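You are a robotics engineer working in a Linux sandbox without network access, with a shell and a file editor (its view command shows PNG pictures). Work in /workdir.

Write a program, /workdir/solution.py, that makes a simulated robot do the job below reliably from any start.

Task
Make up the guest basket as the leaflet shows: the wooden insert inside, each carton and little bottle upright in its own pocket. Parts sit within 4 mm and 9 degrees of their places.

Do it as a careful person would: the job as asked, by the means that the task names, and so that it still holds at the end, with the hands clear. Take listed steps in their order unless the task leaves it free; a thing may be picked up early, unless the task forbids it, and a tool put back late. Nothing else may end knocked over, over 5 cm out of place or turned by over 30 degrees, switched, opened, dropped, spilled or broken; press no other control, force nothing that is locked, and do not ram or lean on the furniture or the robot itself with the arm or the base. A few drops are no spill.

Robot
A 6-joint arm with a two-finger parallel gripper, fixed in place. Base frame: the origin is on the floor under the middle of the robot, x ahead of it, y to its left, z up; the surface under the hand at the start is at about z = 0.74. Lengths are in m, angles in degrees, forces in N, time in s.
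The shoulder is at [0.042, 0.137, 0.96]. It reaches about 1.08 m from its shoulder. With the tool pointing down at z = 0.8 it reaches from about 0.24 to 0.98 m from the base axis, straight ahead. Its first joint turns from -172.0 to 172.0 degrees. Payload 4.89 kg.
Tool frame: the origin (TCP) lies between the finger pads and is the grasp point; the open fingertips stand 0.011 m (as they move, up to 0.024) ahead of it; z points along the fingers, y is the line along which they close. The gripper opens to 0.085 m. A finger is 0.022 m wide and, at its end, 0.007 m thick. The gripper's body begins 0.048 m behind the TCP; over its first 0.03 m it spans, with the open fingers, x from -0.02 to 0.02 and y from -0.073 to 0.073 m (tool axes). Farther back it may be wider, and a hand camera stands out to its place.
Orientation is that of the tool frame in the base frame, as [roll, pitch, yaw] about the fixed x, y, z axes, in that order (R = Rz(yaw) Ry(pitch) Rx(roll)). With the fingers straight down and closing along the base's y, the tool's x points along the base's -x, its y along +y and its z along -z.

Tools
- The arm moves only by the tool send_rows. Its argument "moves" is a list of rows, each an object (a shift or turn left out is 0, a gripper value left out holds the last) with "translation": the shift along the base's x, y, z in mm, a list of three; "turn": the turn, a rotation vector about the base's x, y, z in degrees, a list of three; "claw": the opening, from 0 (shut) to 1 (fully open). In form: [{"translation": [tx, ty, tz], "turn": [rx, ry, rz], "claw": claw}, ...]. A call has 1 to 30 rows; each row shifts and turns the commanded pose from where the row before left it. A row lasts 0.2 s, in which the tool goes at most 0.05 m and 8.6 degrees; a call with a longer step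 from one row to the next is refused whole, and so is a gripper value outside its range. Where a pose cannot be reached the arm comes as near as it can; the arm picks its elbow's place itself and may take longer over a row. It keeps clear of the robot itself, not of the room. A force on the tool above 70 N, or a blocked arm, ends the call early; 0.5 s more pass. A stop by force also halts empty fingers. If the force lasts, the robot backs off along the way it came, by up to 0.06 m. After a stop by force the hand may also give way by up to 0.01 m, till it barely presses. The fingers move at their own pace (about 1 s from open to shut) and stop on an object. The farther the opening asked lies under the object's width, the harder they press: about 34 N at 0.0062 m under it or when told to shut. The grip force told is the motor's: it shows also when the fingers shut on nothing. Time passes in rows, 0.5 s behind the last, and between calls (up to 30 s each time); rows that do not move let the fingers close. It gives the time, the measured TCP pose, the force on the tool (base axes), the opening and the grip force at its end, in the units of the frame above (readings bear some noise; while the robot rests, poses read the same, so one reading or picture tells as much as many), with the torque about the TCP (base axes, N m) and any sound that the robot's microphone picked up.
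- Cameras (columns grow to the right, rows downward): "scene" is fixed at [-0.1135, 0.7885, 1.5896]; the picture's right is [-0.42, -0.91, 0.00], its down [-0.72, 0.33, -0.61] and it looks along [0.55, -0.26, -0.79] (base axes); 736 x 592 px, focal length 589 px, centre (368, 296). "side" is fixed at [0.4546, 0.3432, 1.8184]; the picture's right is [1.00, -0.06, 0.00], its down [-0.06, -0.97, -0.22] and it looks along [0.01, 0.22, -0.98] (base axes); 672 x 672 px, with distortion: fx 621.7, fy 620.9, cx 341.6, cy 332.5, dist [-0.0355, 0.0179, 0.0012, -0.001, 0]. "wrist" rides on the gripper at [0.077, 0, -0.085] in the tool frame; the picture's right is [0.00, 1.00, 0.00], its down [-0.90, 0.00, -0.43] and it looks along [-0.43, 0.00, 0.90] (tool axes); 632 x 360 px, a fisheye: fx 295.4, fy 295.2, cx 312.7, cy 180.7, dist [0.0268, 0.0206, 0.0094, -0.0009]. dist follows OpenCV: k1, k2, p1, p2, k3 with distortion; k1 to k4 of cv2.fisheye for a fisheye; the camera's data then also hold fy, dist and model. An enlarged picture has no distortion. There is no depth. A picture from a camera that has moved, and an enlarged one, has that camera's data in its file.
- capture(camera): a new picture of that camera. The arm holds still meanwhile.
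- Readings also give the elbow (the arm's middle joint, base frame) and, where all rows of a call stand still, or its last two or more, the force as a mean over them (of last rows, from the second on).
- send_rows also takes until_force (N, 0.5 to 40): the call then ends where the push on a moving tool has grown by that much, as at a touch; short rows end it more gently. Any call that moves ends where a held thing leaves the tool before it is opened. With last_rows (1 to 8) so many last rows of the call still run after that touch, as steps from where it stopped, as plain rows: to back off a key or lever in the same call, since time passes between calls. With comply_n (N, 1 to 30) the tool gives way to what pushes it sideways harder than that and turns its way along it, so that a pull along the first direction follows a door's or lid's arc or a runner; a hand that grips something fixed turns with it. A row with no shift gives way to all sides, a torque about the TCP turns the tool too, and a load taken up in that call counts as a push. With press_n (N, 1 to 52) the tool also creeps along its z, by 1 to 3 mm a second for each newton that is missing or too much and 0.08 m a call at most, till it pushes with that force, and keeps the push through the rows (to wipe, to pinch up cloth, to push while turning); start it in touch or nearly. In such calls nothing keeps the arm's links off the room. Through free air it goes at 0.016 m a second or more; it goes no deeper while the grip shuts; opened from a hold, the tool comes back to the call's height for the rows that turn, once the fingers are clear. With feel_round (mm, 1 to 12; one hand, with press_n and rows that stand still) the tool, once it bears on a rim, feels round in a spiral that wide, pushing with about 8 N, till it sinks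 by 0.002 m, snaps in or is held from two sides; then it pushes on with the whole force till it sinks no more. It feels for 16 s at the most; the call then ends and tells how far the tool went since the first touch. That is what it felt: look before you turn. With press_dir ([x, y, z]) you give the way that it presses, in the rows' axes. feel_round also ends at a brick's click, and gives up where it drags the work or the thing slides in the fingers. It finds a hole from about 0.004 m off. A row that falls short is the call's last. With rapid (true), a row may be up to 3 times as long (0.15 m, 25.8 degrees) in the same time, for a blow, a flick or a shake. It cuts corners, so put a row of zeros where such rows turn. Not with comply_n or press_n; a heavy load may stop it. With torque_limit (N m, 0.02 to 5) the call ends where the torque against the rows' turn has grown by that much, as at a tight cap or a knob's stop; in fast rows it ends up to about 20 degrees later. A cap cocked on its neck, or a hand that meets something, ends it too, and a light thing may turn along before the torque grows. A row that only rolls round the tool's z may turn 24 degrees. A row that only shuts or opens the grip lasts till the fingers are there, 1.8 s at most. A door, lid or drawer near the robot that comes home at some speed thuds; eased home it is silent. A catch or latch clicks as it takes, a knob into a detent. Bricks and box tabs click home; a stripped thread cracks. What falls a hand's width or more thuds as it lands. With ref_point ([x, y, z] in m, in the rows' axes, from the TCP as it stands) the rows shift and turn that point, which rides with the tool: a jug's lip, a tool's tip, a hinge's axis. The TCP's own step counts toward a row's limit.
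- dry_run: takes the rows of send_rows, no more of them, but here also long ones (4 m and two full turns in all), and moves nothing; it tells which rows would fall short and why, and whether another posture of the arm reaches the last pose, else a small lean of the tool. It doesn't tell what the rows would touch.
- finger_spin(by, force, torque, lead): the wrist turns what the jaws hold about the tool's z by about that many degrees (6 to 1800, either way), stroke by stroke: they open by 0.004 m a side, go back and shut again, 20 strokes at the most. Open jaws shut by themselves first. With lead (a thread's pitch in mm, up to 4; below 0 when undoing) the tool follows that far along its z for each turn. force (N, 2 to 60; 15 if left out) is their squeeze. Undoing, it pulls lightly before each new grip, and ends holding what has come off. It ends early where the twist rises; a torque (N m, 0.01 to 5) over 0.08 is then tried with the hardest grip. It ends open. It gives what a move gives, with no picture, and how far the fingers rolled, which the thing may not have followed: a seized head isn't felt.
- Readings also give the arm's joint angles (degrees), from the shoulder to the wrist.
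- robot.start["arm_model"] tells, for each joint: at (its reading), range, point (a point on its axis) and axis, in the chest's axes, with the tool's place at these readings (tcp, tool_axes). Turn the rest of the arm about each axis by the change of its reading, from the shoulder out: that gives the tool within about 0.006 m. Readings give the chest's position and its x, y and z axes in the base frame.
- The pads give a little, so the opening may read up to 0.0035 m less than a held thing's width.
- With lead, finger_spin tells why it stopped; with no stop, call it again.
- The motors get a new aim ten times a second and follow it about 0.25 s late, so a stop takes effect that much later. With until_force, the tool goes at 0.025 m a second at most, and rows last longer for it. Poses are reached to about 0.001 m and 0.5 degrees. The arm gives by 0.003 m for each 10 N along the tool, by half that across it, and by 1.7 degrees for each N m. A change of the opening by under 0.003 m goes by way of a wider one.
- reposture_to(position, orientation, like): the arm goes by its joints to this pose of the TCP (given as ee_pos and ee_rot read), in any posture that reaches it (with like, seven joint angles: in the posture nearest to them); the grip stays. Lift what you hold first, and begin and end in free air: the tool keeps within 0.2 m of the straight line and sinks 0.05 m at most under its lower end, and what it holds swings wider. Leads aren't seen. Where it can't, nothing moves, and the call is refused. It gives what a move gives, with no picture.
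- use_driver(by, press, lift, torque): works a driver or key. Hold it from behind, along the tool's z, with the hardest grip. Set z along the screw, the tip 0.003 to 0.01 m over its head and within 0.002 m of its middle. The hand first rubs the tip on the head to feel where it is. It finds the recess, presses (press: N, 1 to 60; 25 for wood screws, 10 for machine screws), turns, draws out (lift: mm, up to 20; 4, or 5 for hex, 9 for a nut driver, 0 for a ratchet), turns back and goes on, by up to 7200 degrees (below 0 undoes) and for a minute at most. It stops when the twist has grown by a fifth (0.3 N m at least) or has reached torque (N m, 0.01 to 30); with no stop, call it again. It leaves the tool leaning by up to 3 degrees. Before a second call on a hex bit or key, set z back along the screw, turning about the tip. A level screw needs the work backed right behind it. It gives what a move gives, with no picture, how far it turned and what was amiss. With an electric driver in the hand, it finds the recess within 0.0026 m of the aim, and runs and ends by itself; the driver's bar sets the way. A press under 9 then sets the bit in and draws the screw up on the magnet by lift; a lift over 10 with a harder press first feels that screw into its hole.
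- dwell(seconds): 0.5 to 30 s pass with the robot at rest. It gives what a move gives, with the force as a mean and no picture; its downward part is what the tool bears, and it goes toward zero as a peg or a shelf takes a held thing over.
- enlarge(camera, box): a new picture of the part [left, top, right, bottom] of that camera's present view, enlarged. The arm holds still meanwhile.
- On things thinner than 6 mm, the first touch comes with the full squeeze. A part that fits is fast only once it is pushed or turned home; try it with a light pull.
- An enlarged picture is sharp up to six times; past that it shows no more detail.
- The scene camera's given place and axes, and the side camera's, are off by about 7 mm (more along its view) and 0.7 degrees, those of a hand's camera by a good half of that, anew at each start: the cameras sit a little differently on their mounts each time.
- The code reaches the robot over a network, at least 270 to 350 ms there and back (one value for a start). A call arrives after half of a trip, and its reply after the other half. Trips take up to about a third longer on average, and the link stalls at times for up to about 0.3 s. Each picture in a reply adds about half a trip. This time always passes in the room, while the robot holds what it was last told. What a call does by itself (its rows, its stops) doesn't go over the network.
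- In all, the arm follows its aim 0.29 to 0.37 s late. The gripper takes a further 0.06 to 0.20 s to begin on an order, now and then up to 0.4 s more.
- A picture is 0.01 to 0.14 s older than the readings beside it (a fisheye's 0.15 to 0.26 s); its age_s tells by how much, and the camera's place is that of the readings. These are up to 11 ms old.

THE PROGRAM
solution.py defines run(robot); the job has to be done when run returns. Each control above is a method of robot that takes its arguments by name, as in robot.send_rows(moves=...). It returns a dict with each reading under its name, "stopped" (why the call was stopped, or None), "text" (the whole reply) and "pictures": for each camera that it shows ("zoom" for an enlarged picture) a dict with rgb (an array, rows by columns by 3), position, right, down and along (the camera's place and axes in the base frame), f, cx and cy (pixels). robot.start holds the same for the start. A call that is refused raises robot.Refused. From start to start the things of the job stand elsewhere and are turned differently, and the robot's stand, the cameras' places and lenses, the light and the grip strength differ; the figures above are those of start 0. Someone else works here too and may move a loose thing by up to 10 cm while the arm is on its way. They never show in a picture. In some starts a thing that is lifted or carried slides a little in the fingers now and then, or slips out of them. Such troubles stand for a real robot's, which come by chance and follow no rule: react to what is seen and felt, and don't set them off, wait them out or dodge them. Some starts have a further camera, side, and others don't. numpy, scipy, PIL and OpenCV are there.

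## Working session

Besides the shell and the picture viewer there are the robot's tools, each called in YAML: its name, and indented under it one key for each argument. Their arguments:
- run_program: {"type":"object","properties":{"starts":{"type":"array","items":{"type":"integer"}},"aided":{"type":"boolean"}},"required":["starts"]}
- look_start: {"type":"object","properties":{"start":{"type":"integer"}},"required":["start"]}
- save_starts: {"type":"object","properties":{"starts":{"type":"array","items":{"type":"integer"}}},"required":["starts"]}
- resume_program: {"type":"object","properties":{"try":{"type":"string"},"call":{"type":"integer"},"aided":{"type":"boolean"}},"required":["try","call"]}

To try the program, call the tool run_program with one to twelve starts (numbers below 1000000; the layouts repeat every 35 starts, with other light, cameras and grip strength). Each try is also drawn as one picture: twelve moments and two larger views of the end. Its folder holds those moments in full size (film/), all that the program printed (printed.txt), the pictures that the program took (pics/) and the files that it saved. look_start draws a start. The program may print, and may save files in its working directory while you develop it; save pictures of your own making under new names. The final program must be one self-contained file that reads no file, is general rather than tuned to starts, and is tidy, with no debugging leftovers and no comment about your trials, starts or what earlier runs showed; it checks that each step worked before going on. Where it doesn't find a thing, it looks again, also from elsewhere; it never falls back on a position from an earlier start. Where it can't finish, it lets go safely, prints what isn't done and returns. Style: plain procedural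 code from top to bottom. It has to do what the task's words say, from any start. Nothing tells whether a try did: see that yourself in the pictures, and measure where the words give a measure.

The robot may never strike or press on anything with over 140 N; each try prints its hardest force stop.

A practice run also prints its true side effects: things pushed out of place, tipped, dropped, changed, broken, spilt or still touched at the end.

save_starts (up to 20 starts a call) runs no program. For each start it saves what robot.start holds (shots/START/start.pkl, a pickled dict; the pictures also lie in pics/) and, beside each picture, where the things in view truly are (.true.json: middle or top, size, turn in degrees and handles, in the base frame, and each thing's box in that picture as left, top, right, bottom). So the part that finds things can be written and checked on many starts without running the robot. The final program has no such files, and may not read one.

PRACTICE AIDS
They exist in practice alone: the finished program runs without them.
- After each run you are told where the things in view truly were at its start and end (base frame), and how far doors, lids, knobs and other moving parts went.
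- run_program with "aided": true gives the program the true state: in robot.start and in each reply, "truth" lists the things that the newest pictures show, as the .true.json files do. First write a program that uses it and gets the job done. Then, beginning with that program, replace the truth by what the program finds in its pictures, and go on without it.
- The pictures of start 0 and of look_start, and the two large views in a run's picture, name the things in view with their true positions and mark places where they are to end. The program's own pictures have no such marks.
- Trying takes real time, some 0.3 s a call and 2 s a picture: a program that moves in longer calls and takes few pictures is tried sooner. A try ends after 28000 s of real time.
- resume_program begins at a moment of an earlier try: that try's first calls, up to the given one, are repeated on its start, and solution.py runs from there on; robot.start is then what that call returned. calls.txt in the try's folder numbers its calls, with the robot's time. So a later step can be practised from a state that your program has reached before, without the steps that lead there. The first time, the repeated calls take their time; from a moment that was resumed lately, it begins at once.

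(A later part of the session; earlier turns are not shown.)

```bash
cd /workdir && ls && wc -l src/* && cat src/d_plan.py
```

```text
build.sh
dev
old
pics
runs
shots
solution.py
src
start0
tmp
  302 src/a_model.py
  136 src/b_motion.py
  136 src/c2_looks.py
  106 src/c3_fit.py
  362 src/c4_find.py
  134 src/c_camera.py
  231 src/d_plan.py
  368 src/f_task.py
 1775 total


# ---------------------------------------------------------------- choosing a grasp

PICK_PLAYS, PLACE_PLAYS = (13, 7, 4.5), (8, 3.5)  # how much wider than a thing the fingers may stand
STAND_OFF = 30.0  # the length of the last, slow stretch to a grasp
FAIR_MOVE = 13.0  # a move that costs more is too awkward to count on beforehand
weighed = {}  # how the hand fits at the poses tried since the things were last seen
failures = []  # the tool's poses at which a thing could not be taken or put


@lru_cache(None)
def grasps(name):
    """Ways to hold a thing: (cost, width, the tool's pose in the thing's frame), cheapest first."""
    if name == "insert":
        sides = [(0, 19.0, frame((0, 12, 0), (0, 0, spin))) for spin in range(0, 360, 15)]
        levels, reaches = [(0, 55)], [(0, 9), (0.5, 6)]
    elif name in BOTTLES:
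        sides = [(0, 23.6, frame())]
        levels, reaches = [(0, 46), (1, 36), (2, 26)], [(0, 9), (0.3, 5), (1, 1)]
    else:
        _, width, depth, height = CARTONS[name]
        offsets = (0,) if is_long(name) else (0, -7, 7, -14, 14)
        sides = [(abs(x) / 20, depth, frame((x, 0, 0))) for x in offsets] + [(1, width, frame(turn=(0, 0, 90)))]
        levels = [(0, height - 10), (0.5, height - 22), (2, height / 2)]
        if is_long(name):
            levels = [(0, height - 22), (0.3, height - 36), (0.6, height - 50), (1, height - 10), (2, height / 2)]
        reaches = [(0, 9), (0.3, 6), (0.6, 1.5), (0.8, -1.8)]
    found = []
    for side_cost, width, side in sides:
        for tilt in (0, 15, 30, 45, 60, 75, 90, 135, -15, -30, -45, -90):
            for level_cost, level in levels:
                for reach_cost, reach in reaches:
                    grasp = side @ frame((0, 0, level), (0, -tilt, 0)) @ DOWN @ frame((0, 0, reach - fingertip(width)))
                    found.append((side_cost + level_cost + reach_cost + abs(tilt) / 20 + (tilt < 0), width, grasp))
    return sorted(found, key=lambda way: way[0])


@lru_cache(None)
def skewed(name):
    """The same ways turned a little off the thing's faces, for when the arm can't line up with those."""
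    return [(cost + 2, width + 1, frame(grasp[:3, 3], (0, 0, skew)) @ frame(-grasp[:3, 3]) @ grasp)
            for cost, width, grasp in grasps(name) for skew in (-10, 10)]


@lru_cache(None)
def pinches(name):
    """Ways to hold a thing by any two opposite sides and from any direction, for when it lies awkwardly."""
    kind, centre, half = solids(name)[0]
    random, found = np.random.default_rng(0), []
    for axis, turn in ((1, (0, 0, 0)), (0, (0, 0, 90)), (2, (90, 0, 0))):
        face = (half - 4) * (1 - np.eye(3)[axis]) * ((0.7, 0.7, 0) if kind == "rod" and axis == 2 else
                                                    (0, 0, 1) if kind == "rod" else 1)
        for _ in range(2400 // len(symmetries(name)) if half[axis] < 38 else 0):
            contact, aside, reach = random.uniform(-face, face), random.uniform(-6, 6), random.uniform(3, 12)
            grasp = centre @ frame(contact, turn) @ frame(turn=(0, random.uniform(0, 360), 0))
            found.append((size(contact) / 20 + abs(aside) / 6 + 6 / reach, 2 * half[axis],
                          grasp @ frame((aside, 0, reach - fingertip(2 * half[axis])))))
    return sorted(found, key=lambda way: way[0])


@lru_cache(None)
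def symmetries(name):
    period = 360 if name in ("insert", "leaflet") else 15 if name in BOTTLES else 180
    return [frame(turn=(0, 0, spin)) for spin in range(0, 360, period)]


def hand_fit(name, pose, tool, width, plays, slack=0.0):
    """How well the hand gets to a thing at this pose, with what opening and which way back; None if it can't.

    Slack lets a move that is under way go on with a little less room than it was planned with.
    """
    if tool[2, 2] > -0.45 + slack / 10 or not reachable(tool, 3 * slack) or not reachable(raised(tool, 110), 3 * slack):
        return None
    angles, least = joints(tool), 0.7 - slack
    strain = abs(angles[5]) / 150 + max(0, 35 - angles[2]) / 20 + max(0, abs(angles[4] - 90) - 45) / 15
    strain += sum(3 * max(0, 1 - size((tool - other)[:3, 3]) / 20 - size(turn_between(tool, other)) / 30)
                  for other in failures)
    for rank, play in enumerate(plays):
        points, margins = robot_points(tool, width + play, width)
        if (points[:, 2] - margins).min() < TABLE + 1.2 - 3 * slack or gap_to(name, pose, points, margins) < least:
            return None
        room = gap(points, margins, skip=(name,))
        for slanted, back in enumerate((UP, -tool[:3, 2]) if room > least + 0.3 else ()):
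            shifts = np.vstack([np.outer((0.25, 0.55, 1), back * STAND_OFF), back * STAND_OFF + np.outer((22, 50), UP)])
            swept = (points[::2] + shifts[:, None]).reshape(-1, 3), np.tile(margins[::2], len(shifts))
            if min(gap_to(name, pose, *swept), gap(*swept, skip=(name,))) > least:
                return {"cost": strain + rank ** 2 + max(0, 9 - room) / 3 + 2 * slanted, "tool": tool, "pose": pose,
                        "opening": width + play, "back": back * STAND_OFF, "roll": angles[5]}
    return None


def hand_fits(name, pose, way, plays, slack=0.0):
    """The fits of one way of holding a thing at this pose, over the thing's symmetries."""
    _, width, grasp = way
    key = (pose.tobytes(), grasp.tobytes(), plays, slack)
    if key not in weighed:
        fits = [hand_fit(name, pose @ spin, pose @ spin @ grasp, width, plays, slack) for spin in symmetries(name)]
        weighed[key] = [fit for fit in fits if fit]
    return weighed[key]


def plan_move(name, start, goals, ways, limit=np.inf):
    """The best of the ways to take a thing from its start to one of the goals, given as (cost, pose)."""
    best = None
    for way, (goal_cost, goal) in product(ways, goals):
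        if way[0] + goal_cost >= limit:
            continue
        places = hand_fits(name, goal, way, PLACE_PLAYS)
        for pick, place in product(places and hand_fits(name, start, way, PICK_PLAYS), places):
            cost = way[0] + goal_cost + pick["cost"] + place["cost"] + abs(pick["roll"] - place["roll"]) / 300
            if cost < limit:
                limit = cost
                best = dict(pick, name=name, width=way[1], grasp=inverse(start) @ pick["tool"], goal=goal, cost=cost)
    return best


def plan_place(goals):
    """How best to set the held thing down at one of the goals, as it sits in the fingers now."""
    weighed.clear()
    way = (0, state["width"], inverse(state["grip"]))
    places = []
    for (cost, goal), slack in product(goals, (0, 1)):
        for place in hand_fits(state["held"], goal, way, PLACE_PLAYS, slack):
            turned = size(turn_between(state["tool"], place["tool"])) > 8
            places.append(dict(place, goal=goal, cost=place["cost"] + cost + 3 * slack + turned))
    return min(places, key=lambda place: place["cost"], default=None)


def home(name):
    if name == "insert":
        return raised(world["basket"], BASKET_FLOOR)
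    return world["insert"] @ frame((*POCKETS[name], POCKET_FLOOR))


def home_goals(name):
    """The poses in which a thing may be set down in its place, as far as nothing is in their way."""
    if not {"basket", "insert"} <= {*world, name}:
        return []
    pose = home(name)
    goals = [(0, pose)]
    if name == "insert":
        away = unit(pose[:3, 3] * (1, 1, 0))
        goals = [(2 * (1 - goal[:3, 1] @ away), goal) for goal in (pose, pose @ frame(turn=(0, 0, 180)))]
    if is_long(name):
        # Leant outward within its pocket's play, a long carton leaves room for a finger beside its neighbour.
        outward = np.sign(POCKETS[name][0])
        goals.append((1.5, pose @ frame((0, 0, 11), (0, 3.5 * outward, 0)) @ frame((0, 0, -10))))
    skip = [name, "insert", "basket"] + (riders(name) if name == "insert" else [])
    return [(cost, goal) for cost, goal in goals
            if all(gap(moved(raised(goal, height), hull(name)), skip=skip) > 1 for height in (0, 40, 80))]


def resting(name):
    """The ways in which a thing can rest on a level surface, with its middle over the origin."""
    if name not in POCKETS:
        return [frame()]
    half = solids(name)[0][2]
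    poses = [frame(), frame((0, half[2], half[1]), (90, 0, 0))]
    if name in CARTONS:
        poses.append(frame((-half[2], 0, half[0]), (0, 90, 0)))
    return poses + [frame((0, 0, 2 * half[2]), (180, 0, 0))]


def free_spots(name, here):
    """Places on the table, among those where things stood, that are roomy and in easy reach."""
    border = cv2.convexHull(np.array(state["ground"], np.float32))
    low, high = border.min(axis=(0, 1)), border.max(axis=(0, 1))
    grid = product(np.arange(low[0], high[0], 30), np.arange(low[1], high[1], 30))
    spots = np.array([(x, y, TABLE + 30) for x, y in grid if 420 < np.hypot(x - AXIS[0], y) < 830
                      and cv2.pointPolygonTest(border, (float(x), float(y)), False) >= 0]).reshape(-1, 3)
    rooms = np.min([depth_outside(other, pose, spots) for other, pose in world.items() if other != name], axis=0)
    rooms -= min(extent(name), 80)
    chosen = []
    for index in np.argsort(np.linalg.norm(spots - here, axis=1) / 4 - np.minimum(rooms, 100)):
        if rooms[index] > 15 and all(size(spots[index] - other) > 80 for other in chosen):
            chosen.append(spots[index])
    return [spot - 30 * UP for spot in chosen[:5]]


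def stops(name, spot):
    """The poses in which a thing can rest at a spot."""
    poses = [frame(spot, (0, 0, heading(spot - AXIS) + spin)) @ rest
             for rest in (resting(name)[1:3] if is_long(name) else resting(name))
             for spin in range(0, 1 if name in BOTTLES and rest[2, 2] ** 2 > 0.5 else 360, 30)]
    return [pose for pose in poses if gap(moved(pose, hull(name)), skip=(name,)) > 15]


def leading_to(name, goals, poses):
    """Those poses from which one fair move takes a thing to one of the goals, each with the whole cost."""
    limit = min([cost for cost, _ in goals], default=0) + FAIR_MOVE
    plans = [plan_move(name, pose, goals, grasps(name), limit) for pose in poses]
    return [(plan["cost"], pose) for plan, pose in zip(plans, poses) if plan]


def plan_detour(name, needed):
    """A move to a free spot from which the thing can go home, at once or by one more stop; if needed, to any."""
    start, homes, anyhow = world[name], home_goals(name), None
    spots = free_spots(name, middle(name, start))
    for kind in (grasps, pinches, skewed):
        ways = [way for way in kind(name) if hand_fits(name, start, way, PICK_PLAYS)]
        for twice, spot in product((False, True), spots if ways else []):
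            poses = [pose for pose in stops(name, spot) if plan_move(name, start, [(0, pose)], ways)]
            onward = leading_to(name, homes, stops(name, spot)) if twice and poses else homes
            plan = plan_move(name, start, leading_to(name, onward, poses), ways)
            if plan:
                return dict(plan, homeward=False)
            anyhow = anyhow or plan_move(name, start, [(0, pose) for pose in poses], ways)
    return dict(anyhow, homeward=False) if needed and anyhow else None


def plan_next(name, due):
    """The next move for a thing: home if that is due and can be done, else to a better place on the table."""
    weighed.clear()
    plan = due and plan_move(name, world[name], home_goals(name), grasps(name))
    return dict(plan, homeward=True) if plan else plan_detour(name, not due or name in riders("basket"))


def plan_clearing(name, due):
    """A move that takes another thing out of this one's way."""
    places = np.array([middle(name, world[name]), middle(name, home(name))])
    others = [other for other in POCKETS if other in world and other != name]
    for other in sorted(others, key=lambda other: depth_outside(other, world[other], places).min())[:4]:
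        pose = world.pop(other)
        helps = plan_next(name, due)
        world[other] = pose
        weighed.clear()
        plan = helps and plan_detour(other, True)
        if plan:
            return plan
    return None
```

```bash
cd /workdir && cat src/f_task.py
```

```text
# ---------------------------------------------------------------- looking round

# Where the hand's camera stands to look the table over: swing and reach about the robot, elevation and roll.
SURVEY = [(-30, 560, 74, -50), (-18, 440, 50, 0), (-2, 560, 74, 60),
          (6, 440, 48, 0), (22, 560, 74, -60), (30, 440, 52, 0)]


def ball(centre, radius):
    return centre + radius * np.vstack([np.eye(3), -np.eye(3)])


def both_views(*points):
    return [wrist_view(), scene_view(np.vstack(points))]


def outline(name):
    return ball(middle(name, world[name]), extent(name))


def survey():
    """Pictures from the hand's camera all across what the scene camera looks at; each time from other places."""
    eye, along = state["mounts"]["scene"][:3, 3], state["mounts"]["scene"][:3, 2]
    centre = heading(eye + along * (TABLE - eye[2]) / along[2] - AXIS) + (0, 14, -14)[state["surveys"] % 3]
    state["surveys"] += 1
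    views, order = [], 1 if wrapped(heading(state["tool"][:3, 3] - AXIS) - centre) < 0 else -1
    for swing, out, elevation, roll in SURVEY[::order]:
        place = moved(frame((AXIS[0], 0, TABLE), (0, 0, centre + swing)), (out, 0, 540))
        if travel(aimed(place, centre + swing, elevation, roll=roll)):
            views.append(wrist_view())
    return views


def take_stock():
    """Find all things, and from them the true places of both cameras."""
    overview, views = scene_view(), []
    while not {"basket", "insert"} <= set(world) and state["surveys"] < 3:
        views = views[-6:] + survey()
        for name in ("leaflet", "basket", "insert") if views else ():
            observe(name, views, PLAUSIBLE if name == "insert" else 0.35)
            calibrate(views, THINGS[:2], 5)
    if not views:
        return
    for name in ["leaflet", *THINGS]:
        observe(name, views, PLAUSIBLE)
    calibrate(views, THINGS, 2)
    for name in THINGS:
        observe(name, views, PLAUSIBLE)
    calibrate_scene(overview)
    if "leaflet" not in world:
        observe("leaflet", views + [overview], PLAUSIBLE)
    state["ground"] = [middle(name, world[name])[:2] for name in THINGS if name in world]


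def forget(name):
    if not riders(name):
        lost[name] = middle(name, world.pop(name))


def look_round(place):
    """Pictures of the table round a place, from three sides."""
    points = np.append(place[:2], TABLE + 35) + np.vstack([circle(8) * 110, circle(4) * 50])
    views = look(points, 420, look(points, 420)) + [scene_view(ball(points.mean(axis=0), 190))]
    notice_changes(views)
    return views


def search(name):
    """Look for a missing thing round where it was last, and then all over the table."""
    views = look_round(lost.pop(name)) if name in lost else []
    if not (views and observe(name, views)):
        views = views + survey() + [scene_view()]
        notice_changes(views)
        observe(name, views, PLAUSIBLE)


def gauge():
    """Measure the insert in the basket from close by and three sides, which also settles both cameras' places."""
    points = moved(world["insert"], np.vstack([circle(8) * 70 + INSERT_TOP * UP, [(-107, 0, 77), (107, 0, 77)]]))
    views = look(points, 230, look(points, 230, look(points, 230)))
    overview = scene_view(points)
    if views and observe("insert", views):
        calibrate(views, ["insert"], 3, 2 * state["doubts"]["wrist"])
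        calibrate([overview], ["insert"], 2, SCENE_PLAY)
    observe("basket", views + [overview])


def inspect():
    """Look into the basket from two sides, and measure everything in it anew."""
    if not {"basket", "insert"} <= set(world):
        return
    points = np.array([middle(name, home(name)) + 12 * UP for name in POCKETS] +
                      [moved(home(name), (0, 0, CARTONS[name][3])) for name in CARTONS])
    views = look(points, 430, look(points, 430))
    views.append(scene_view(np.vstack([points, outline("insert")])))
    for name in THINGS:
        if name in world and not observe(name, views):
            forget(name)


# ---------------------------------------------------------------- taking and putting

# The aim of each try at a place: along the finger pads, where a held thing's foot is least certain, and across them.
NUDGES = np.array([(0, 0), (0, 0), (1.3, 0), (-1.3, 0), (0, 1), (0, -1)])


def in_place(name):
    """Whether a thing was last seen in its place, with a little of the allowance to spare."""
    if not {name, "basket", "insert"} <= set(world):
        return False
    pose, goal = world[name], home(name)
    if name == "insert":
        turn = min(size(turn_between(pose, goal @ spin)) for spin in symmetries("basket"))
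        allowed = (3.8, 8) if riders(name) else (2.2, 4)  # empty, it is easily put right
        return bool(np.less((size((pose - goal)[:3, 3]), turn), allowed).all())
    return bool(np.less(mismatch(name, pose, goal), (3.6, 7.5)).all())


def way_out(back):
    """The first stretch with a thing just taken off the table: the given one, unless it would catch under another."""
    points, margins = moving_points(state["tool"])

    def room(by):
        shifts = np.vstack([by / 2, by + np.outer((0, 15, 30, 45, 60), UP)])
        return min(1, gap((points + shifts[:, None]).reshape(-1, 3), np.tile(margins, len(shifts))))

    return max([back, *(circle(12) * 28 + 10 * UP)], key=room)


def take(plan):
    """Look at a thing from above and again from close by, then grip it. True if it is in the hand."""
    name, width, planned = plan["name"], plan["width"], world[plan["name"]]
    placed = in_place(name)
    if not travel(raised(shifted(plan["tool"], plan["back"]), 100 if is_long(name) else 65), plan["opening"]):
        failures.append(plan["tool"])
        return False
    for close in (False, True):
        views = both_views(outline(name))
        if not observe(name, views):
            forget(name)
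            return False
        if not close and notice_changes(views, skip=(name,)):
            return False
        tool = world[name] @ plan["grasp"]
        shift, turn = size(middle(name, world[name]) - middle(name, planned)), size(turn_between(world[name], planned))
        fit = hand_fit(name, world[name], tool, width, (plan["opening"] - width,), slack=0.6)
        if fit is None or shift > 8 or turn > 8 or in_place(name) != placed:
            return False
        over = shifted(tool, fit["back"])
        free = follow([[over], [tool]], step=5, until_force=6) if close else feel(over, 6, step=10)
        if not free:
            break
    if free:
        set_fingers(0)
        if -4.5 < state["opening"] - width < 2:
            inside = name in riders("basket")
            lost.update({rider: middle(rider, world.pop(rider)) for rider in riders(name)})
            del world[name]
            # The pads centre the thing and square it up; along them it sits as the hand happened to arrive.
            off = inverse(state["tool"]) @ tool
            grip = frame(off[:3, 3] * (1, 0, 1), turn_between(frame(), off) * (0, 1, 0)) @ inverse(plan["grasp"])
            state.update(held=name, grip=grip, grips=[grip], width=width)
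            withdraw(fit["back"] if inside else way_out(fit["back"]))
            return state["held"] is not None
        set_fingers(plan["opening"])
    withdraw(fit["back"])
    failures.append(tool)
    forget(name)
    return False


def show_held():
    """Hold the thing where the scene camera sees it from the side, and measure there how it sits in the fingers."""
    name, now, options = state["held"], state["tool"], []
    here = middle(name, now @ state["grip"])
    for spot, turn in product(free_spots(name, here), range(0, 360, 30)):
        tool = frame(spot, (0, 0, turn)) @ frame(-here) @ now
        tool = raised(tool, CARRY + 10 - load_at(tool)[:, 2].min())
        if reachable(tool) and underside(tool) > CARRY - 20 and gap(*moving_points(tool)) > 15:
            shown = in_sight(preview("scene", tool), load_at(tool), skip=(name,)).mean()
            side_on = abs(unit((state["mounts"]["scene"] - tool)[:3, 3]) @ tool[:3, 1])
            effort = np.abs(joints(tool) - joints(now)).max() / 600
            options.append((effort - shown * (0.6 + side_on), len(options), tool))
    for _, _, tool in sorted(options)[:4]:
        if state["held"] and travel(tool) and state["held"]:
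            observe_grip(both_views(load_at(tool)), True)
            state["grips"] = state["grips"][-1:]
            return


def measure_held(base, missed, doubtful):
    """Look at the held thing, and at what it is to go into; at that from elsewhere too if it is in doubt.

    False if the thing may have slid and only the hand's camera sees it, which can't well tell how far.
    """
    name, points = state["held"], load_at(state["tool"])
    views = both_views(points, *([outline(base)] if base else []))
    shown = in_sight(views[1], points, skip=(name,)).mean() > SHOWN
    steady = observe_grip(views, missed)
    if not steady:
        read(state["robot"].dwell(seconds=0.5))  # a fresh reading tells whether it is still in the hand
    if base and state["held"]:
        if missed and base == "insert":
            observe("basket", views)
        hidden = tracked(base, world[base], views)["share"] < SHOWN
        if hidden:
            basket = tracked("basket", world["basket"], views)
            doubtful |= basket["rating"] < PLAUSIBLE or mismatch("basket", basket["pose"], world["basket"])[0] > 4
        if doubtful and hidden or not observe(base, views):
            observe(base, look_round(middle(base, world[base])))
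    return shown or steady and not missed


def lower(goals, base, mouth):
    """Bring the held thing over a goal and down till it stands there, looking after each move.

    Goals gives the goals as they are now; the mouth is the height over them at which the thing may first touch.
    Gives the hand's fit at the goal, or None if the thing didn't get there.
    """
    misses, shows, entry = 0, 0, mouth + 7
    for turn in range(4 * len(NUDGES)):
        place = state["held"] and plan_place(goals())
        if not place:
            return None
        tool, foot, pose = place["tool"], state["grip"][:3, 3], state["tool"] @ state["grip"]
        height = (pose - place["pose"])[2, 3]
        off = max(size((pose - place["pose"])[:2, 3]), size(turn_between(state["tool"], tool)))
        note("lower", state["held"], height, off, misses)
        if not turn or off > 3.5:
            free = travel(raised(tool, CARRY - place["pose"][2, 3]))
        elif height > entry + 8:
            follow([[raised(tool, height)]], step=20)
            free = feel(raised(tool, entry), 4)
        else:
            if size(turn_between(state["tool"], tool)) > 0.8:
                follow([[raised(tool, entry)]], step=20)
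            # The hand keeps its turn from here on, so that the thing's foot goes just where it is sent.
            along = unit(np.cross(tool[:3, 1], UP))
            goal = place["pose"][:3, 3] + NUDGES[misses] @ [along, np.cross(along, UP)]
            down = shifted(state["aim"], goal - state["tool"][:3, :3] @ foot - state["aim"][:3, 3])
            follow([[raised(down, entry)]], step=20)
            touched = not feel(raised(down, -3.5), 4, step=3 if base == "insert" else 5)
            note("down", (moved(state["tool"], foot) - place["pose"][:3, 3]), touched)
            short = moved(state["tool"], foot)[2] - goal[2]
            if state["held"] and short < 6 and (touched or not base):
                return place
            free = False
        if not state["held"]:
            return None
        if not free:
            misses += 1
            withdraw(entry * UP)
        if misses == len(NUDGES) or not state["held"]:
            failures.append(tool)
            return None
        if not measure_held(base, not free, not free and misses == 2) and state["held"] and shows < misses + 2:
            shows += 1
            show_held()
    return None


def let_go(place):
    """Open the hand, draw it back and see where the thing stands."""
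    name, state["held"] = state["held"], None
    world[name] = place["pose"]
    set_fingers(place["opening"])
    withdraw(place["back"])
    travel(raised(state["aim"], 70))
    views = both_views(outline(name))
    if is_seated(name, world[name]):
        observe("insert", views)
    if not observe(name, views):
        forget(name)


def set_aside(stop):
    """Set the held thing down on the table: at the given stop, if any, or else at a free spot."""
    name = state["held"]
    here = middle(name, state["tool"] @ state["grip"])
    for spot in [None] * (stop is not None) + free_spots(name, here):
        if not state["held"]:
            return
        weighed.clear()
        poses = [stop] if spot is None else stops(name, spot)
        place = plan_place(leading_to(name, home_goals(name), poses) + [(2 * FAIR_MOVE, pose) for pose in poses])
        place = place and lower(lambda chosen=place["goal"]: [(0, chosen)], None, 3.0)
        if place:
            let_go(place)
    if state["held"]:
        for spot in free_spots(name, here):
            if travel(shifted(state["tool"], (spot - middle(name, state["tool"] @ state["grip"])) * (1, 1, 0))):
                break
        feel(raised(state["tool"], TABLE - 15 - underside(state["tool"])), 4)
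        lost[name], state["held"] = state["tool"][:3, 3], None
        set_fingers(state["width"] + 8)
        withdraw(60 * UP)


def put(plan):
    """Put the held thing in its place or, if that isn't planned or fails, on the table."""
    name = plan["name"]
    base, mouth = ("basket", 62.0) if name == "insert" else ("insert", INSERT_TOP - POCKET_FLOOR)
    place = plan["homeward"] and lower(lambda: home_goals(name), base, mouth)
    if place:
        let_go(place)
    elif state["held"]:
        set_aside(None if plan["homeward"] else plan["goal"])
        if plan["homeward"] and name != "insert":
            inspect()


# ---------------------------------------------------------------- the job

MOST_TRIES = 14  # for each thing


def next_thing(tries):
    """The thing to see to next and whether its step is due; None when nothing more can be done."""
    step = next((step for step in STEPS if not all(map(in_place, step))), [])
    due = [name for name in step if not in_place(name)]
    missing = [name for name in THINGS if name not in world and (name in lost or name in THINGS[:2] + due)]
    strays = [name for name in POCKETS if name in riders("basket") and not in_place(name)]
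    if any(tries[name] >= MOST_TRIES and name not in world for name in THINGS[:2]):
        return None
    waiting = [name for name in missing + strays + sorted(due, key=lambda name: name != state["last"])
               if tries[name] < MOST_TRIES]
    return (waiting[0], waiting[0] in due) if waiting else None


def work(tries):
    """Go through the leaflet's steps in their order, finding again what was dropped or moved."""
    while chosen := next_thing(tries):
        name, due = chosen
        state["last"], settled = name, in_place("insert")
        note("next", name, due, tries[name])
        if name not in world:
            search(name)
            tries[name] += 0.5 if name in world else MOST_TRIES / 4
        elif not (plan := plan_next(name, due) or plan_clearing(name, due)):
            forget(name)
            tries[name] += MOST_TRIES / 4
        elif take(plan):
            put(plan)
            tries[name] += 1
        else:
            tries[name] += 0.5
        if in_place("insert") and not settled:
            gauge()
        elif settled and not in_place("insert"):
            inspect()


def run(robot):
    """Find everything, then work and check until the basket is made up or nothing more can be done."""
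    pictures = robot.start["pictures"]
    state.update(robot=robot, held=None, last=None, surveys=0, doubts={}, casts={"wrist": [], "scene": []})
    read(robot.start)
    state.update(aim=state["tool"], arrivals=5)
    mount = inverse(state["tool"]) @ given_pose(pictures["wrist"])
    state["mounts"] = {"wrist": shifted(mount, MOUNT[:3, 3] - mount[:3, 3]), "scene": given_pose(pictures["scene"])}
    take_stock()
    tries = dict.fromkeys(THINGS, 0)
    while "ground" in state and next_thing(tries):
        work(tries)
        inspect()
    undone = [name for name in sum(STEPS, []) if not in_place(name)]
    print("Not in place: " + ", ".join(undone) if undone else "The guest basket is made up.")
```

```bash
cd /workdir && cat src/a_model.py && cat tmp/r5.py && cat tmp/nogrip.py
```

```text
"""Make up the guest basket: the insert, then the bottles, the small cartons and the long cartons.

Lengths are in mm and angles in degrees. A pose is a 4 x 4 matrix in the base frame. Each thing has
its origin in the middle of its foot, z up along it and x along its width.
"""
from functools import lru_cache
from itertools import permutations, product

import cv2
import numpy as np
from scipy.spatial.transform import Rotation

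TABLE = 740.0
CARRY = TABLE + 102.0  # nothing that stands on the table reaches this high, the leaflet aside

BOTTLES = {"shampoo": "green", "conditioner": "pink", "bath gel": "orange", "lotion": "white"}
CARTONS = {"soap": ("cream", 53.7, 17.8, 51.8), "shower cap": ("blue", 53.7, 17.8, 71.8),
           "dental kit": ("teal", 35.7, 16.8, 191.7), "comb": ("red", 30.7, 15.8, 191.7)}
POCKETS = {"shampoo": (-47, -24), "conditioner": (-16, -48), "bath gel": (16, -48), "lotion": (47, -24),
           "soap": (-41, 12), "shower cap": (41, 12), "dental kit": (-22.5, 48), "comb": (20.5, 48)}
STEPS = [["insert"], ["shampoo", "conditioner", "bath gel", "lotion"], ["soap", "shower cap"],
         ["dental kit", "comb"]]
THINGS = ["basket", "insert", *list(CARTONS)[::-1], *BOTTLES]  # the easiest to find come first
BAND = 9.7  # height of a carton's coloured end
INSERT_TOP, POCKET_FLOOR, BASKET_FLOOR = 26.0, 4.0, 5.0
LEAFLET_SLOPE = 60.0
UP = np.array([0, 0, 1.0])

world = {}  # the pose of each thing whose place is known
lost = {}  # where each missing thing was last
state = {}  # the robot, its last readings, what it holds and its cameras' calibration


# ---------------------------------------------------------------- poses

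def frame(at=(0, 0, 0), turn=(0, 0, 0)):
    pose = np.eye(4)
    pose[:3, :3] = cv2.Rodrigues(np.radians(np.asarray(turn, float)))[0]
    pose[:3, 3] = at
    return pose


def inverse(pose):
    back = np.eye(4)
    back[:3, :3] = pose[:3, :3].T
    back[:3, 3] = -pose[:3, :3].T @ pose[:3, 3]
    return back


def moved(pose, points):
    return np.asarray(points, float) @ pose[:3, :3].T + pose[:3, 3]


def shifted(pose, by):
    pose = pose.copy()
    pose[:3, 3] += by
    return pose


def raised(pose, by):
    return shifted(pose, (0, 0, by))


def turn_between(a, b):
    return Rotation.from_matrix(b[:3, :3] @ a[:3, :3].T).as_rotvec(degrees=True)


def between(a, b, part):
    pose = frame(turn=turn_between(a, b) * part) @ a
    pose[:3, 3] = a[:3, 3] + (b[:3, 3] - a[:3, 3]) * part
    return pose


def size(vector):
    return float(np.linalg.norm(vector))


def unit(vectors):
    return vectors / (np.linalg.norm(vectors, axis=-1, keepdims=True) + 1e-12)


def wrapped(angle, period=360.0):
    return (angle + period / 2) % period - period / 2


def heading(vector):
    return float(np.degrees(np.arctan2(vector[1], vector[0])))


def lean(a, b=np.eye(4)):
    """The angle between the z axes of two poses."""
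    return float(np.degrees(np.arccos(np.clip(a[:3, 2] @ b[:3, 2], -1, 1))))


# ---------------------------------------------------------------- the arm

AXIS = np.array([60.0, 0.0, 960.0])
UPPER_ARM, FOREARM, OFFSET, WRIST, HAND = 425.0, 392.0, 134.0, 100.0, 242.0
LOWEST = np.array([-165, -90, 13, -60, 15, -170])
HIGHEST = np.array([165, 108, 150, 265, 165, 170])
DOWN = frame(turn=(0, 180, 0))


def joints(tool):
    """The six joint angles for a pose of the tool, with the elbow up; None if it is out of range."""
    z = tool[:3, 2]
    wrist = tool[:3, 3] - HAND * z - AXIS
    span = np.hypot(wrist[0], wrist[1])
    if span < 2 * OFFSET:
        return None
    swing = np.arctan2(wrist[1], wrist[0]) - np.arcsin(OFFSET / span)
    out = np.array([np.cos(swing), np.sin(swing), 0])
    pitch = np.arctan2(-z @ out, -z[2])
    a, b = wrist @ out - WRIST * np.cos(pitch), wrist[2] + WRIST * np.sin(pitch)
    cosine = (a * a + b * b - UPPER_ARM ** 2 - FOREARM ** 2) / (2 * UPPER_ARM * FOREARM)
    if abs(cosine) > 1:
        return None
    elbow = np.arccos(cosine)
    shoulder = np.arctan2(a, b) - np.arctan2(FOREARM * np.sin(elbow), UPPER_ARM + FOREARM * cosine)
    back = np.array([0, 0, np.sin(pitch)]) - out * np.cos(pitch)
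    roll = np.arctan2(-back @ tool[:3, 1], back @ tool[:3, 0])
    side = np.arccos(np.clip(z[1] * out[0] - z[0] * out[1], -1, 1))
    return np.degrees([swing, shoulder, elbow, shoulder + elbow - pitch, side, roll])


def reachable(tool, slack=0.0):
    angles = joints(tool)
    return angles is not None and (angles > LOWEST - slack).all() and (angles < HIGHEST + slack).all()


def arm_frames(angles):
    """The poses of the elbow, the two wrist housings and the tool."""
    elbow = frame(AXIS, (0, 0, angles[0])) @ frame(turn=(0, angles[1], 0)) @ frame((0, 0, UPPER_ARM))
    first = elbow @ frame(turn=(0, angles[2], 0)) @ frame((0, 0, FOREARM), (0, -angles[3], 0))
    second = first @ frame((0, OFFSET, 0), (90 - angles[4], 0, 0))
    return elbow, first, second, second @ frame((WRIST, 0, -HAND)) @ DOWN @ frame(turn=(0, 0, angles[5]))


# ---------------------------------------------------------------- shapes

def is_long(name):
    return name in CARTONS and CARTONS[name][3] > 100


def block(x, y, z, kind="box"):
    ends = np.array([x, y, z], float)
    return kind, frame(ends.mean(axis=1)), np.abs(ends[:, 1] - ends[:, 0]) / 2


def rod(radius, z, y=0.0):
    return block((-radius, radius), (y - radius, y + radius), z, "rod")


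@lru_cache(None)
def solids(name):
    """The room that a thing takes up, as solids: (kind, pose, half sizes), or a bowl's section for the sizes."""
    if name in BOTTLES:
        return [rod(12.1, (0, 55))]
    if name in CARTONS:
        _, width, depth, height = CARTONS[name]
        return [block((-width / 2, width / 2), (-depth / 2, depth / 2), (0, height))]
    if name in ("insert", "disc"):
        return [rod(79, (0, INSERT_TOP)), rod(9.5, (INSERT_TOP, 66), 12)]
    if name == "basket":
        places = [frame((107.2 * s, 4.5 * s, 82), (0, 0, -8.2)) @ frame(turn=(90, 0, 0)) for s in (-1, 1)]
        handles = [("rod", place, np.array([7, 7, 36.9])) for place in places]
        return [("bowl", frame(), np.array([[0, 0], [86, 0], [96, 25], [104.5, 58]]))] + handles
    board = frame(turn=(LEAFLET_SLOPE, 0, 0)) @ frame((0, 152, -2))
    stand = [block((-210, 210), (y, 193), (0, y * 1.7)) for y in (40, 80, 120)]
    return [("box", board, np.array([210.0, 152, 3]))] + stand


@lru_cache(None)
def obstacles(name):
    """A thing's solids; the basket's handles count with their posts and the room between those."""
    if name != "basket":
        return solids(name)
    handles = [("box", frame((107 * s, 4.5 * s, 71), (0, 0, -8)), np.array([8.0, 45, 18])) for s in (-1, 1)]
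    return solids(name)[:1] + handles


def fingertip(opening):
    """How far the fingertips stand ahead of the TCP."""
    return float(np.sqrt(57.0 ** 2 - (opening / 2 - 5.5) ** 2) - 32.5)


def hand_solids(opening, tip):
    """The fingers first, then the rest of the hand, in the tool frame."""
    half = opening / 2
    parts = []
    for x, y, z in [((-11, 11), (half, half + 7), (tip - 38, tip)),
                    ((-7.5, 7.5), (half + 7, half + 13.5), (tip - 42, tip - 6)),
                    ((-16, 16), (half, half + 33), (tip - 58, tip - 41)),
                    ((-18, 18), (min(half, 10), half / 2 + 52), (-65, tip - 58)),
                    ((-15, 15), (30, half / 5 + 66), (-97, -65))]:
        parts += [block(x, y, z), block(x, (-y[0], -y[1]), z)]
    return parts + [block((-20, 20), (-40, 40), (-105, -48)), rod(39, (-215, -100)),
                    block((-56, -30), (-17, 17), (-124, -81)), block((38, 70), (-10, 10), (-128, -100)),
                    ("box", frame((83, 0, -97), (0, -25.5, 0)), np.array([13.0, 14, 13]))]


def distance(solid, points):
    """How far points lie outside a solid, given in the solid's thing's frame."""
    kind, pose, half = solid
    local = (points - pose[:3, 3]) @ pose[:3, :3]
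    if kind == "bowl":
        section = np.stack([np.hypot(local[:, 0], local[:, 1]), local[:, 2]], axis=1)
        gaps = []
        for a, b in zip(half, half[1:]):
            along = np.clip((section - a) @ (b - a) / ((b - a) @ (b - a)), 0, 1)
            gaps.append(np.linalg.norm(section - a - along[:, None] * (b - a), axis=1))
        return np.min(gaps, axis=0) - BASKET_FLOOR
    over = np.abs(local) - half
    if kind == "rod":
        over = np.stack([np.hypot(local[:, 0], local[:, 1]) - half[0], over[:, 2]], axis=1)
    return np.linalg.norm(np.maximum(over, 0), axis=1) + np.minimum(over.max(axis=1), 0)


def depth_outside(name, pose, points):
    local = moved(inverse(pose), points)
    return np.min([distance(solid, local) for solid in solids(name)], axis=0)


def skin(solid, spacing):
    """Points on the surface of a box or rod, with their normals."""
    kind, pose, half = solid
    grids = [np.linspace(-h, h, int(2 * h / spacing) + 2) for h in half]
    points, normals = [], []
    for axis in range(3) if kind == "box" else [2]:
        for sign in (-1, 1):
            face = np.stack(np.meshgrid(*[[sign * half[axis]] if k == axis else grids[k] for k in range(3)]), -1)
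            face = face.reshape(-1, 3)
            if kind == "rod":
                face = face[np.hypot(face[:, 0], face[:, 1]) < half[0]]
            points.append(face)
            normals.append(np.tile(np.eye(3)[axis] * sign, (len(face), 1)))
    if kind == "rod":
        ring = circle(int(2 * np.pi * half[0] / spacing) + 4)
        points += [ring * half[0] + (0, 0, z) for z in grids[2]]
        normals += [ring] * len(grids[2])
    return moved(pose, np.vstack(points)), np.vstack(normals) @ pose[:3, :3].T


def circle(count):
    angles = (np.arange(count) + 0.5) * 2 * np.pi / count
    return np.stack([np.cos(angles), np.sin(angles), 0 * angles], axis=1)


@lru_cache(None)
def hull(name):
    return np.vstack([skin(solid, 9 if name == "insert" else 6)[0] for solid in solids(name)])


@lru_cache(None)
def hand_hull(opening, width):
    """Points on the hand as it closes from the opening to the width, each with a margin of its own."""
    points, margins = [], []
    for index, solid in enumerate(hand_solids(opening, fingertip(width))):
        points.append(skin(solid, 5 if index < 4 else 13)[0])
        margins.append(np.full(len(points[-1]), 0.0 if index < 4 else 2.0 if index < 6 else 5.0))
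    return np.vstack(points), np.concatenate(margins)


def middle(name, pose):
    _, centre, _ = solids(name)[0]
    return moved(pose, centre[:3, 3])


@lru_cache(None)
def extent(name):
    """The radius of a ball round a thing's middle that holds it."""
    kind, _, half = solids(name)[0]
    return {"basket": 150.0, "insert": 82.0, "leaflet": 290.0}.get(name, size(half[1:] if kind == "rod" else half))


def gap_to(name, pose, points, margins=0.0):
    """The least distance of points, less their margins, to a thing; 20 if it is more."""
    away = points - middle(name, pose)
    near = np.einsum("ij,ij->i", away, away) < (extent(name) + 20 + margins) ** 2
    if not near.any():
        return 20.0
    local = moved(inverse(pose), points[near])
    margins = np.broadcast_to(margins, len(points))[near]
    return min([20.0] + [float((distance(solid, local) - margins).min()) for solid in obstacles(name)])


def gap(points, margins=0.0, skip=()):
    return min([20.0] + [gap_to(name, pose, points, margins) for name, pose in world.items() if name not in skip])


def arm_points(tool):
    """Points along the middle of the arm."""
    elbow, first, second, _ = arm_frames(joints(tool))
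    return np.vstack([moved(first, [(0, y, 0) for y in (-25, 25, 75)]),
                      moved(second, [(x, 0, 0) for x in (-25, 25, 60)] + [(WRIST, 0, z) for z in (-25, 25)]),
                      np.linspace(first[:3, 3], elbow[:3, 3], 8)[1:]])


def robot_points(tool, opening, width):
    """Points on the hand and the arm, with their margins."""
    (points, margins), links = hand_hull(round(opening), round(width)), arm_points(tool)
    return np.vstack([moved(tool, points), links]), np.concatenate([margins, np.full(len(links), 60.0)])
exec(open('tmp/show.py').read().split("if __name__")[0])
run='036_start18'; name='shower cap'
vs=[replay(run,i) for i in (150,151,152)]
print(inverse(world['insert'])@world[name])
sheet([crop(v,name,world[name],500,2.6) for v in vs],3)
pose=world[name]; rng=np.random.default_rng(1)
print({k.__name__:sum(bool(hand_fits(name,pose,w,PICK_PLAYS)) for w in k(name)) for k in (grasps,pinches,skewed)})
for amp in (0,10,20):
    n=0;best=[]
    for rep in range(6):
      for cost,width,g in pinches(name):
        ax=g[:3,:3]@(rng.uniform(-1,1,3)*(amp,25,amp))
        tip=moved(g,(0,0,fingertip(width)-6))
        g2=frame(tip,ax)@frame(-tip)@g
        for s in symmetries(name):
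            f=hand_fit(name,pose@s,pose@s@g2,width+amp/5,PICK_PLAYS)
            if f: best.append((round(f['cost']+cost,1),width,np.round(ax)))
    print(amp,len(best),sorted(best,key=lambda b:b[0])[:4])
exec(open('tmp/plansim.py').read().split("if __name__")[0])
for seed in eval(sys.argv[1]):
    name,lay,rng=setup(seed); start=world[name]; res=[]
    for kind in (grasps,pinches,skewed):
        n=0
        for way in kind(name):
            n+=bool(hand_fits(name,start,way,PICK_PLAYS))
            if n>=3: break
        res.append(n)
        if n>=3: break
    p=middle(name,start); pts=moved(start,hull(name)); near=min((gap_to(o,q,pts),o) for o,q in world.items() if o!=name)
    print(seed,'NO ' if not sum(res) else 'few' if max(res)<3 else 'ok ',lay,name,'r%d'%size((p-AXIS)[:2]),'%.1f %s'%near,res,flush=True)
```

```bash
cd /workdir && cat src/b_motion.py && cat tmp/plansim.py && cat build.sh
```

```text
# ---------------------------------------------------------------- moving

def read(reply):
    """Take in the readings, and notice if the held thing is gone. Gives the reason if the arm was stopped."""
    state["tool"] = frame(np.array(reply["ee_pos"]) * 1000,
                          Rotation.from_euler("xyz", reply["ee_rot"], degrees=True).as_rotvec(degrees=True))
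    state["opening"] = reply["opening"] * 1000
    if state["held"] and (state["opening"] < 8 or "left the tool" in (reply["stopped"] or "")):
        lost[state["held"]] = middle(state["held"], state["tool"] @ state["grip"])
        state["held"] = None
    return reply["stopped"]


def send(rows, **options):
    try:
        return read(state["robot"].send_rows(moves=rows, **options))
    except state["robot"].Refused as refusal:
        return str(refusal) or "refused"


def paced(leg, step):
    """Poses along a leg, one for each row, easing in and out."""
    efforts = [max(size(b[:3, 3] - a[:3, 3]) / step, size(turn_between(a, b)) / min(7.5, step / 2))
               for a, b in zip(leg, leg[1:])]
    marks = np.concatenate([[0], np.cumsum(efforts)]) + np.arange(len(leg)) * 1e-9
    count = 1
    while True:
        speeds = np.minimum(1, 0.4 * np.minimum(np.arange(count) + 1, count - np.arange(count)))
        if speeds.sum() >= marks[-1]:
            break
        count += 1
    stages = np.interp(np.cumsum(speeds) / speeds.sum() * marks[-1], marks, np.arange(len(leg)))
    passed = np.minimum(stages.astype(int), len(leg) - 2)
    return [between(leg[index], leg[index + 1], stage - index) for stage, index in zip(stages, passed)]


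def follow(legs, step=44.0, opening=None, **options):
    """Go along the legs, each a list of poses. True if the arm was not stopped."""
    poses = [state["aim"]]
    for leg in legs:
        poses += paced([poses[-1]] + list(leg), step)
    rows = [{"translation": (b[:3, 3] - a[:3, 3]).tolist(), "turn": turn_between(a, b).tolist()}
            for a, b in zip(poses, poses[1:])]
    if opening is not None:
        rows[0]["claw"] = min(1.0, opening / 85)
    if not options:
        rows.append({"translation": [0, 0, 0]})
    free = not any(send(rows[first:first + 30], **options) for first in range(0, len(rows), 30))
    # Rows count from the arm's aim. The readings scatter round that, so they correct it only in part.
    arrived = free and size((state["tool"] - poses[-1])[:3, 3]) < 3 and size(turn_between(state["tool"], poses[-1])) < 2
    state["arrivals"] = min(state["arrivals"] + 1, 5) if arrived else 1
    state["aim"] = between(poses[-1], state["tool"], 1 / state["arrivals"])
    return free


def feel(target, force, step=5.0):
    """Go straight to a pose, stopping at a touch. True if nothing was touched."""
    return follow([[target]], step=step, until_force=force)


def withdraw(by):
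    follow([[shifted(state["aim"], by)]], step=16)


def set_fingers(opening):
    send([{"claw": min(1.0, opening / 85)}])


def load_at(tool):
    """Points on the held thing."""
    return moved(tool @ state["grip"], hull(state["held"]))


def moving_points(tool):
    """Points on the robot and on what it holds."""
    points, margins = robot_points(tool, state["opening"], state["opening"])
    if not state["held"]:
        return points, margins
    load = load_at(tool)
    return np.vstack([points, load]), np.concatenate([margins, np.zeros(len(load))])


def underside(tool):
    points, margins = moving_points(tool)
    return float((points[:, 2] - margins).min())


def crossing(corners, ends):
    """The poses from corner to corner, each a set of joint angles, at carrying height; None if they aren't clear.

    The ends come with the room that there is at each, since the way can't be much roomier next to them.
    """
    steps = np.vstack([corners[0]] + [np.linspace(a, b, int(np.abs((b - a) / (1.6, 2, 2, 4, 4, 5)).max()) + 2)[1:]
                                      for a, b in zip(corners, corners[1:])])
    way = [arm_frames(angles)[3] for angles in steps]
    for index in sorted(range(len(way)), key=lambda index: index % 5):
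        if not reachable(way[index], slack=4):
            return None
        pose = way[index] = raised(way[index], max(0, CARRY - underside(way[index])))
        needed = min([10] + [room - 0.5 + size((pose - end)[:2, 3]) / 6 + size(turn_between(pose, end)) / 4
                             for end, room in ends])
        if not reachable(pose, slack=4) or gap(*moving_points(pose)) < needed:
            return None
    return way


def route(target):
    """Up, across and down to a pose, as directly as is clear; None if no such way is found."""
    ends, lifts = [], []
    for end in (state["tool"], target):
        if joints(end) is None:
            return None
        rises = {max(0, CARRY + lift - underside(end)) for lift in (0, 30, 65, 115, 170, 230, 300)}
        lifts.append([joints(raised(end, rise)) for rise in rises if reachable(raised(end, rise), slack=4)])
        ends.append((end, gap(*moving_points(end))))
    direct, random = list(product(*lifts)), np.random.default_rng(0)
    bent = [(a, (a + b) / 2 + random.normal(size=6) * (15, 15, 15, 20, 20, 40), b) for a, b in (direct * 200)[:200]]
    first, last = joints(state["tool"]), joints(target)
    for ways in (direct, bent):
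        for corners in sorted(ways, key=lambda way: np.linalg.norm(np.diff([first, *way, last], axis=0), axis=1).sum()):
            way = crossing(corners, ends)
            if way:
                return [way[:1], way[1:], [target]]
    return None


def travel(target, opening=None):
    """Go to a pose over everything on the table. True if the tool got there."""
    legs = route(target)
    if legs is None:
        return False
    ends = [state["tool"]] + [leg[-1] for leg in legs]
    legs = [leg for leg, a, b in zip(legs, ends, ends[1:]) if len(leg) > 1 or size(b[:3, 3] - a[:3, 3]) > 0.5]
    return follow(legs, 36 if state["held"] else 44, opening) and size((state["tool"] - target)[:3, 3]) < 10
exec(open('dev/data.py').read())
W=pickle.load(open('tmp/worlds.pkl','rb')); ORDER=sum(STEPS,[])
def setup(seed):
    rng=np.random.default_rng(seed); lay=sorted(W)[seed%len(W)]
    world.clear(); world.update(W[lay][0]); state.update(ground=W[lay][1],held=None); failures.clear(); weighed.clear()
    if 'stopped_at' in globals(): stopped_at.clear()
    name=ORDER[rng.integers(1,9)]
    for n in ORDER[:ORDER.index(name)]:
        world[n]=min(home_goals(n),key=lambda g:g[0])[1] if n=='insert' else home(n)
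    a=middle(name,world.pop(name)); b=world['basket'][:3,3]
    while True:
        p=a+(b-a)*rng.uniform(0,1)+rng.normal(size=3)*50; p[2]=TABLE
        R=resting(name); rest=R[1] if name in BOTTLES or is_long(name) or rng.random()<.7 else R[rng.integers(len(R))]
        pose=frame(p,(0,0,rng.uniform(0,360)))@rest
        if gap(moved(pose,hull(name)))<1 or size((p-b)[:2])<105: continue
        way=unit(np.cross(pose[:3,2],UP))*rng.choice([-1,1])
        if name in BOTTLES:
            for _ in range(rng.integers(0,100)):
                if gap(moved(shifted(pose,way*2),hull(name)))<.3: break
                pose=shifted(pose,way*2)
        world[name]=pose
        if size((p-AXIS)[:2])<980: return name,lay,rng
def play(name,rng):
    out=[]
    for k in range(6):
        t=time.process_time(); plan=plan_next(name,True) or plan_clearing(name,True); t=time.process_time()-t
        if not plan: return out+['NONE(%.0fs)'%t],False
        n=plan['name']
        if plan['homeward']: return out+['home(%.0fs)'%t],True
        out.append('%s%dmm/%d>%d(%.0fs)'%('' if n==name else n+':',size(middle(n,world[n])-middle(n,plan['goal'])),lean(world[n]),lean(plan['goal']),t))
        c=plan['goal'][:3,3]
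        world[n]=frame(c+np.r_[rng.normal(size=2)*.7,0],(0,0,rng.normal()))@frame(-c)@plan['goal']
    return out,False
if __name__=='__main__':
    for seed in eval(sys.argv[1]):
        name,lay,rng=setup(seed); p=middle(name,world[name]); g=gap(moved(world[name],hull(name)),skip=(name,))
        out,ok=play(name,rng)
        print(seed,'OK ' if ok else 'BAD',lay,name,'r%d gap%d'%(size((p-AXIS)[:2]),g),*out,flush=True)
#!/bin/bash
# build.sh dev|final
cd /workdir
cat src/{a_model,b_motion,c_camera,c2_looks,c3_fit,c4_find,d_plan,f_task}.py > tmp/all.py
if [ "$1" = dev ]; then cat tmp/all.py dev/overlay.py > solution.py; else grep -v '^ *note(' tmp/all.py > solution.py; fi
python3 -m pyflakes solution.py 2>/dev/null; python3 -c "import ast;ast.parse(open('solution.py').read())"; wc solution.py
```

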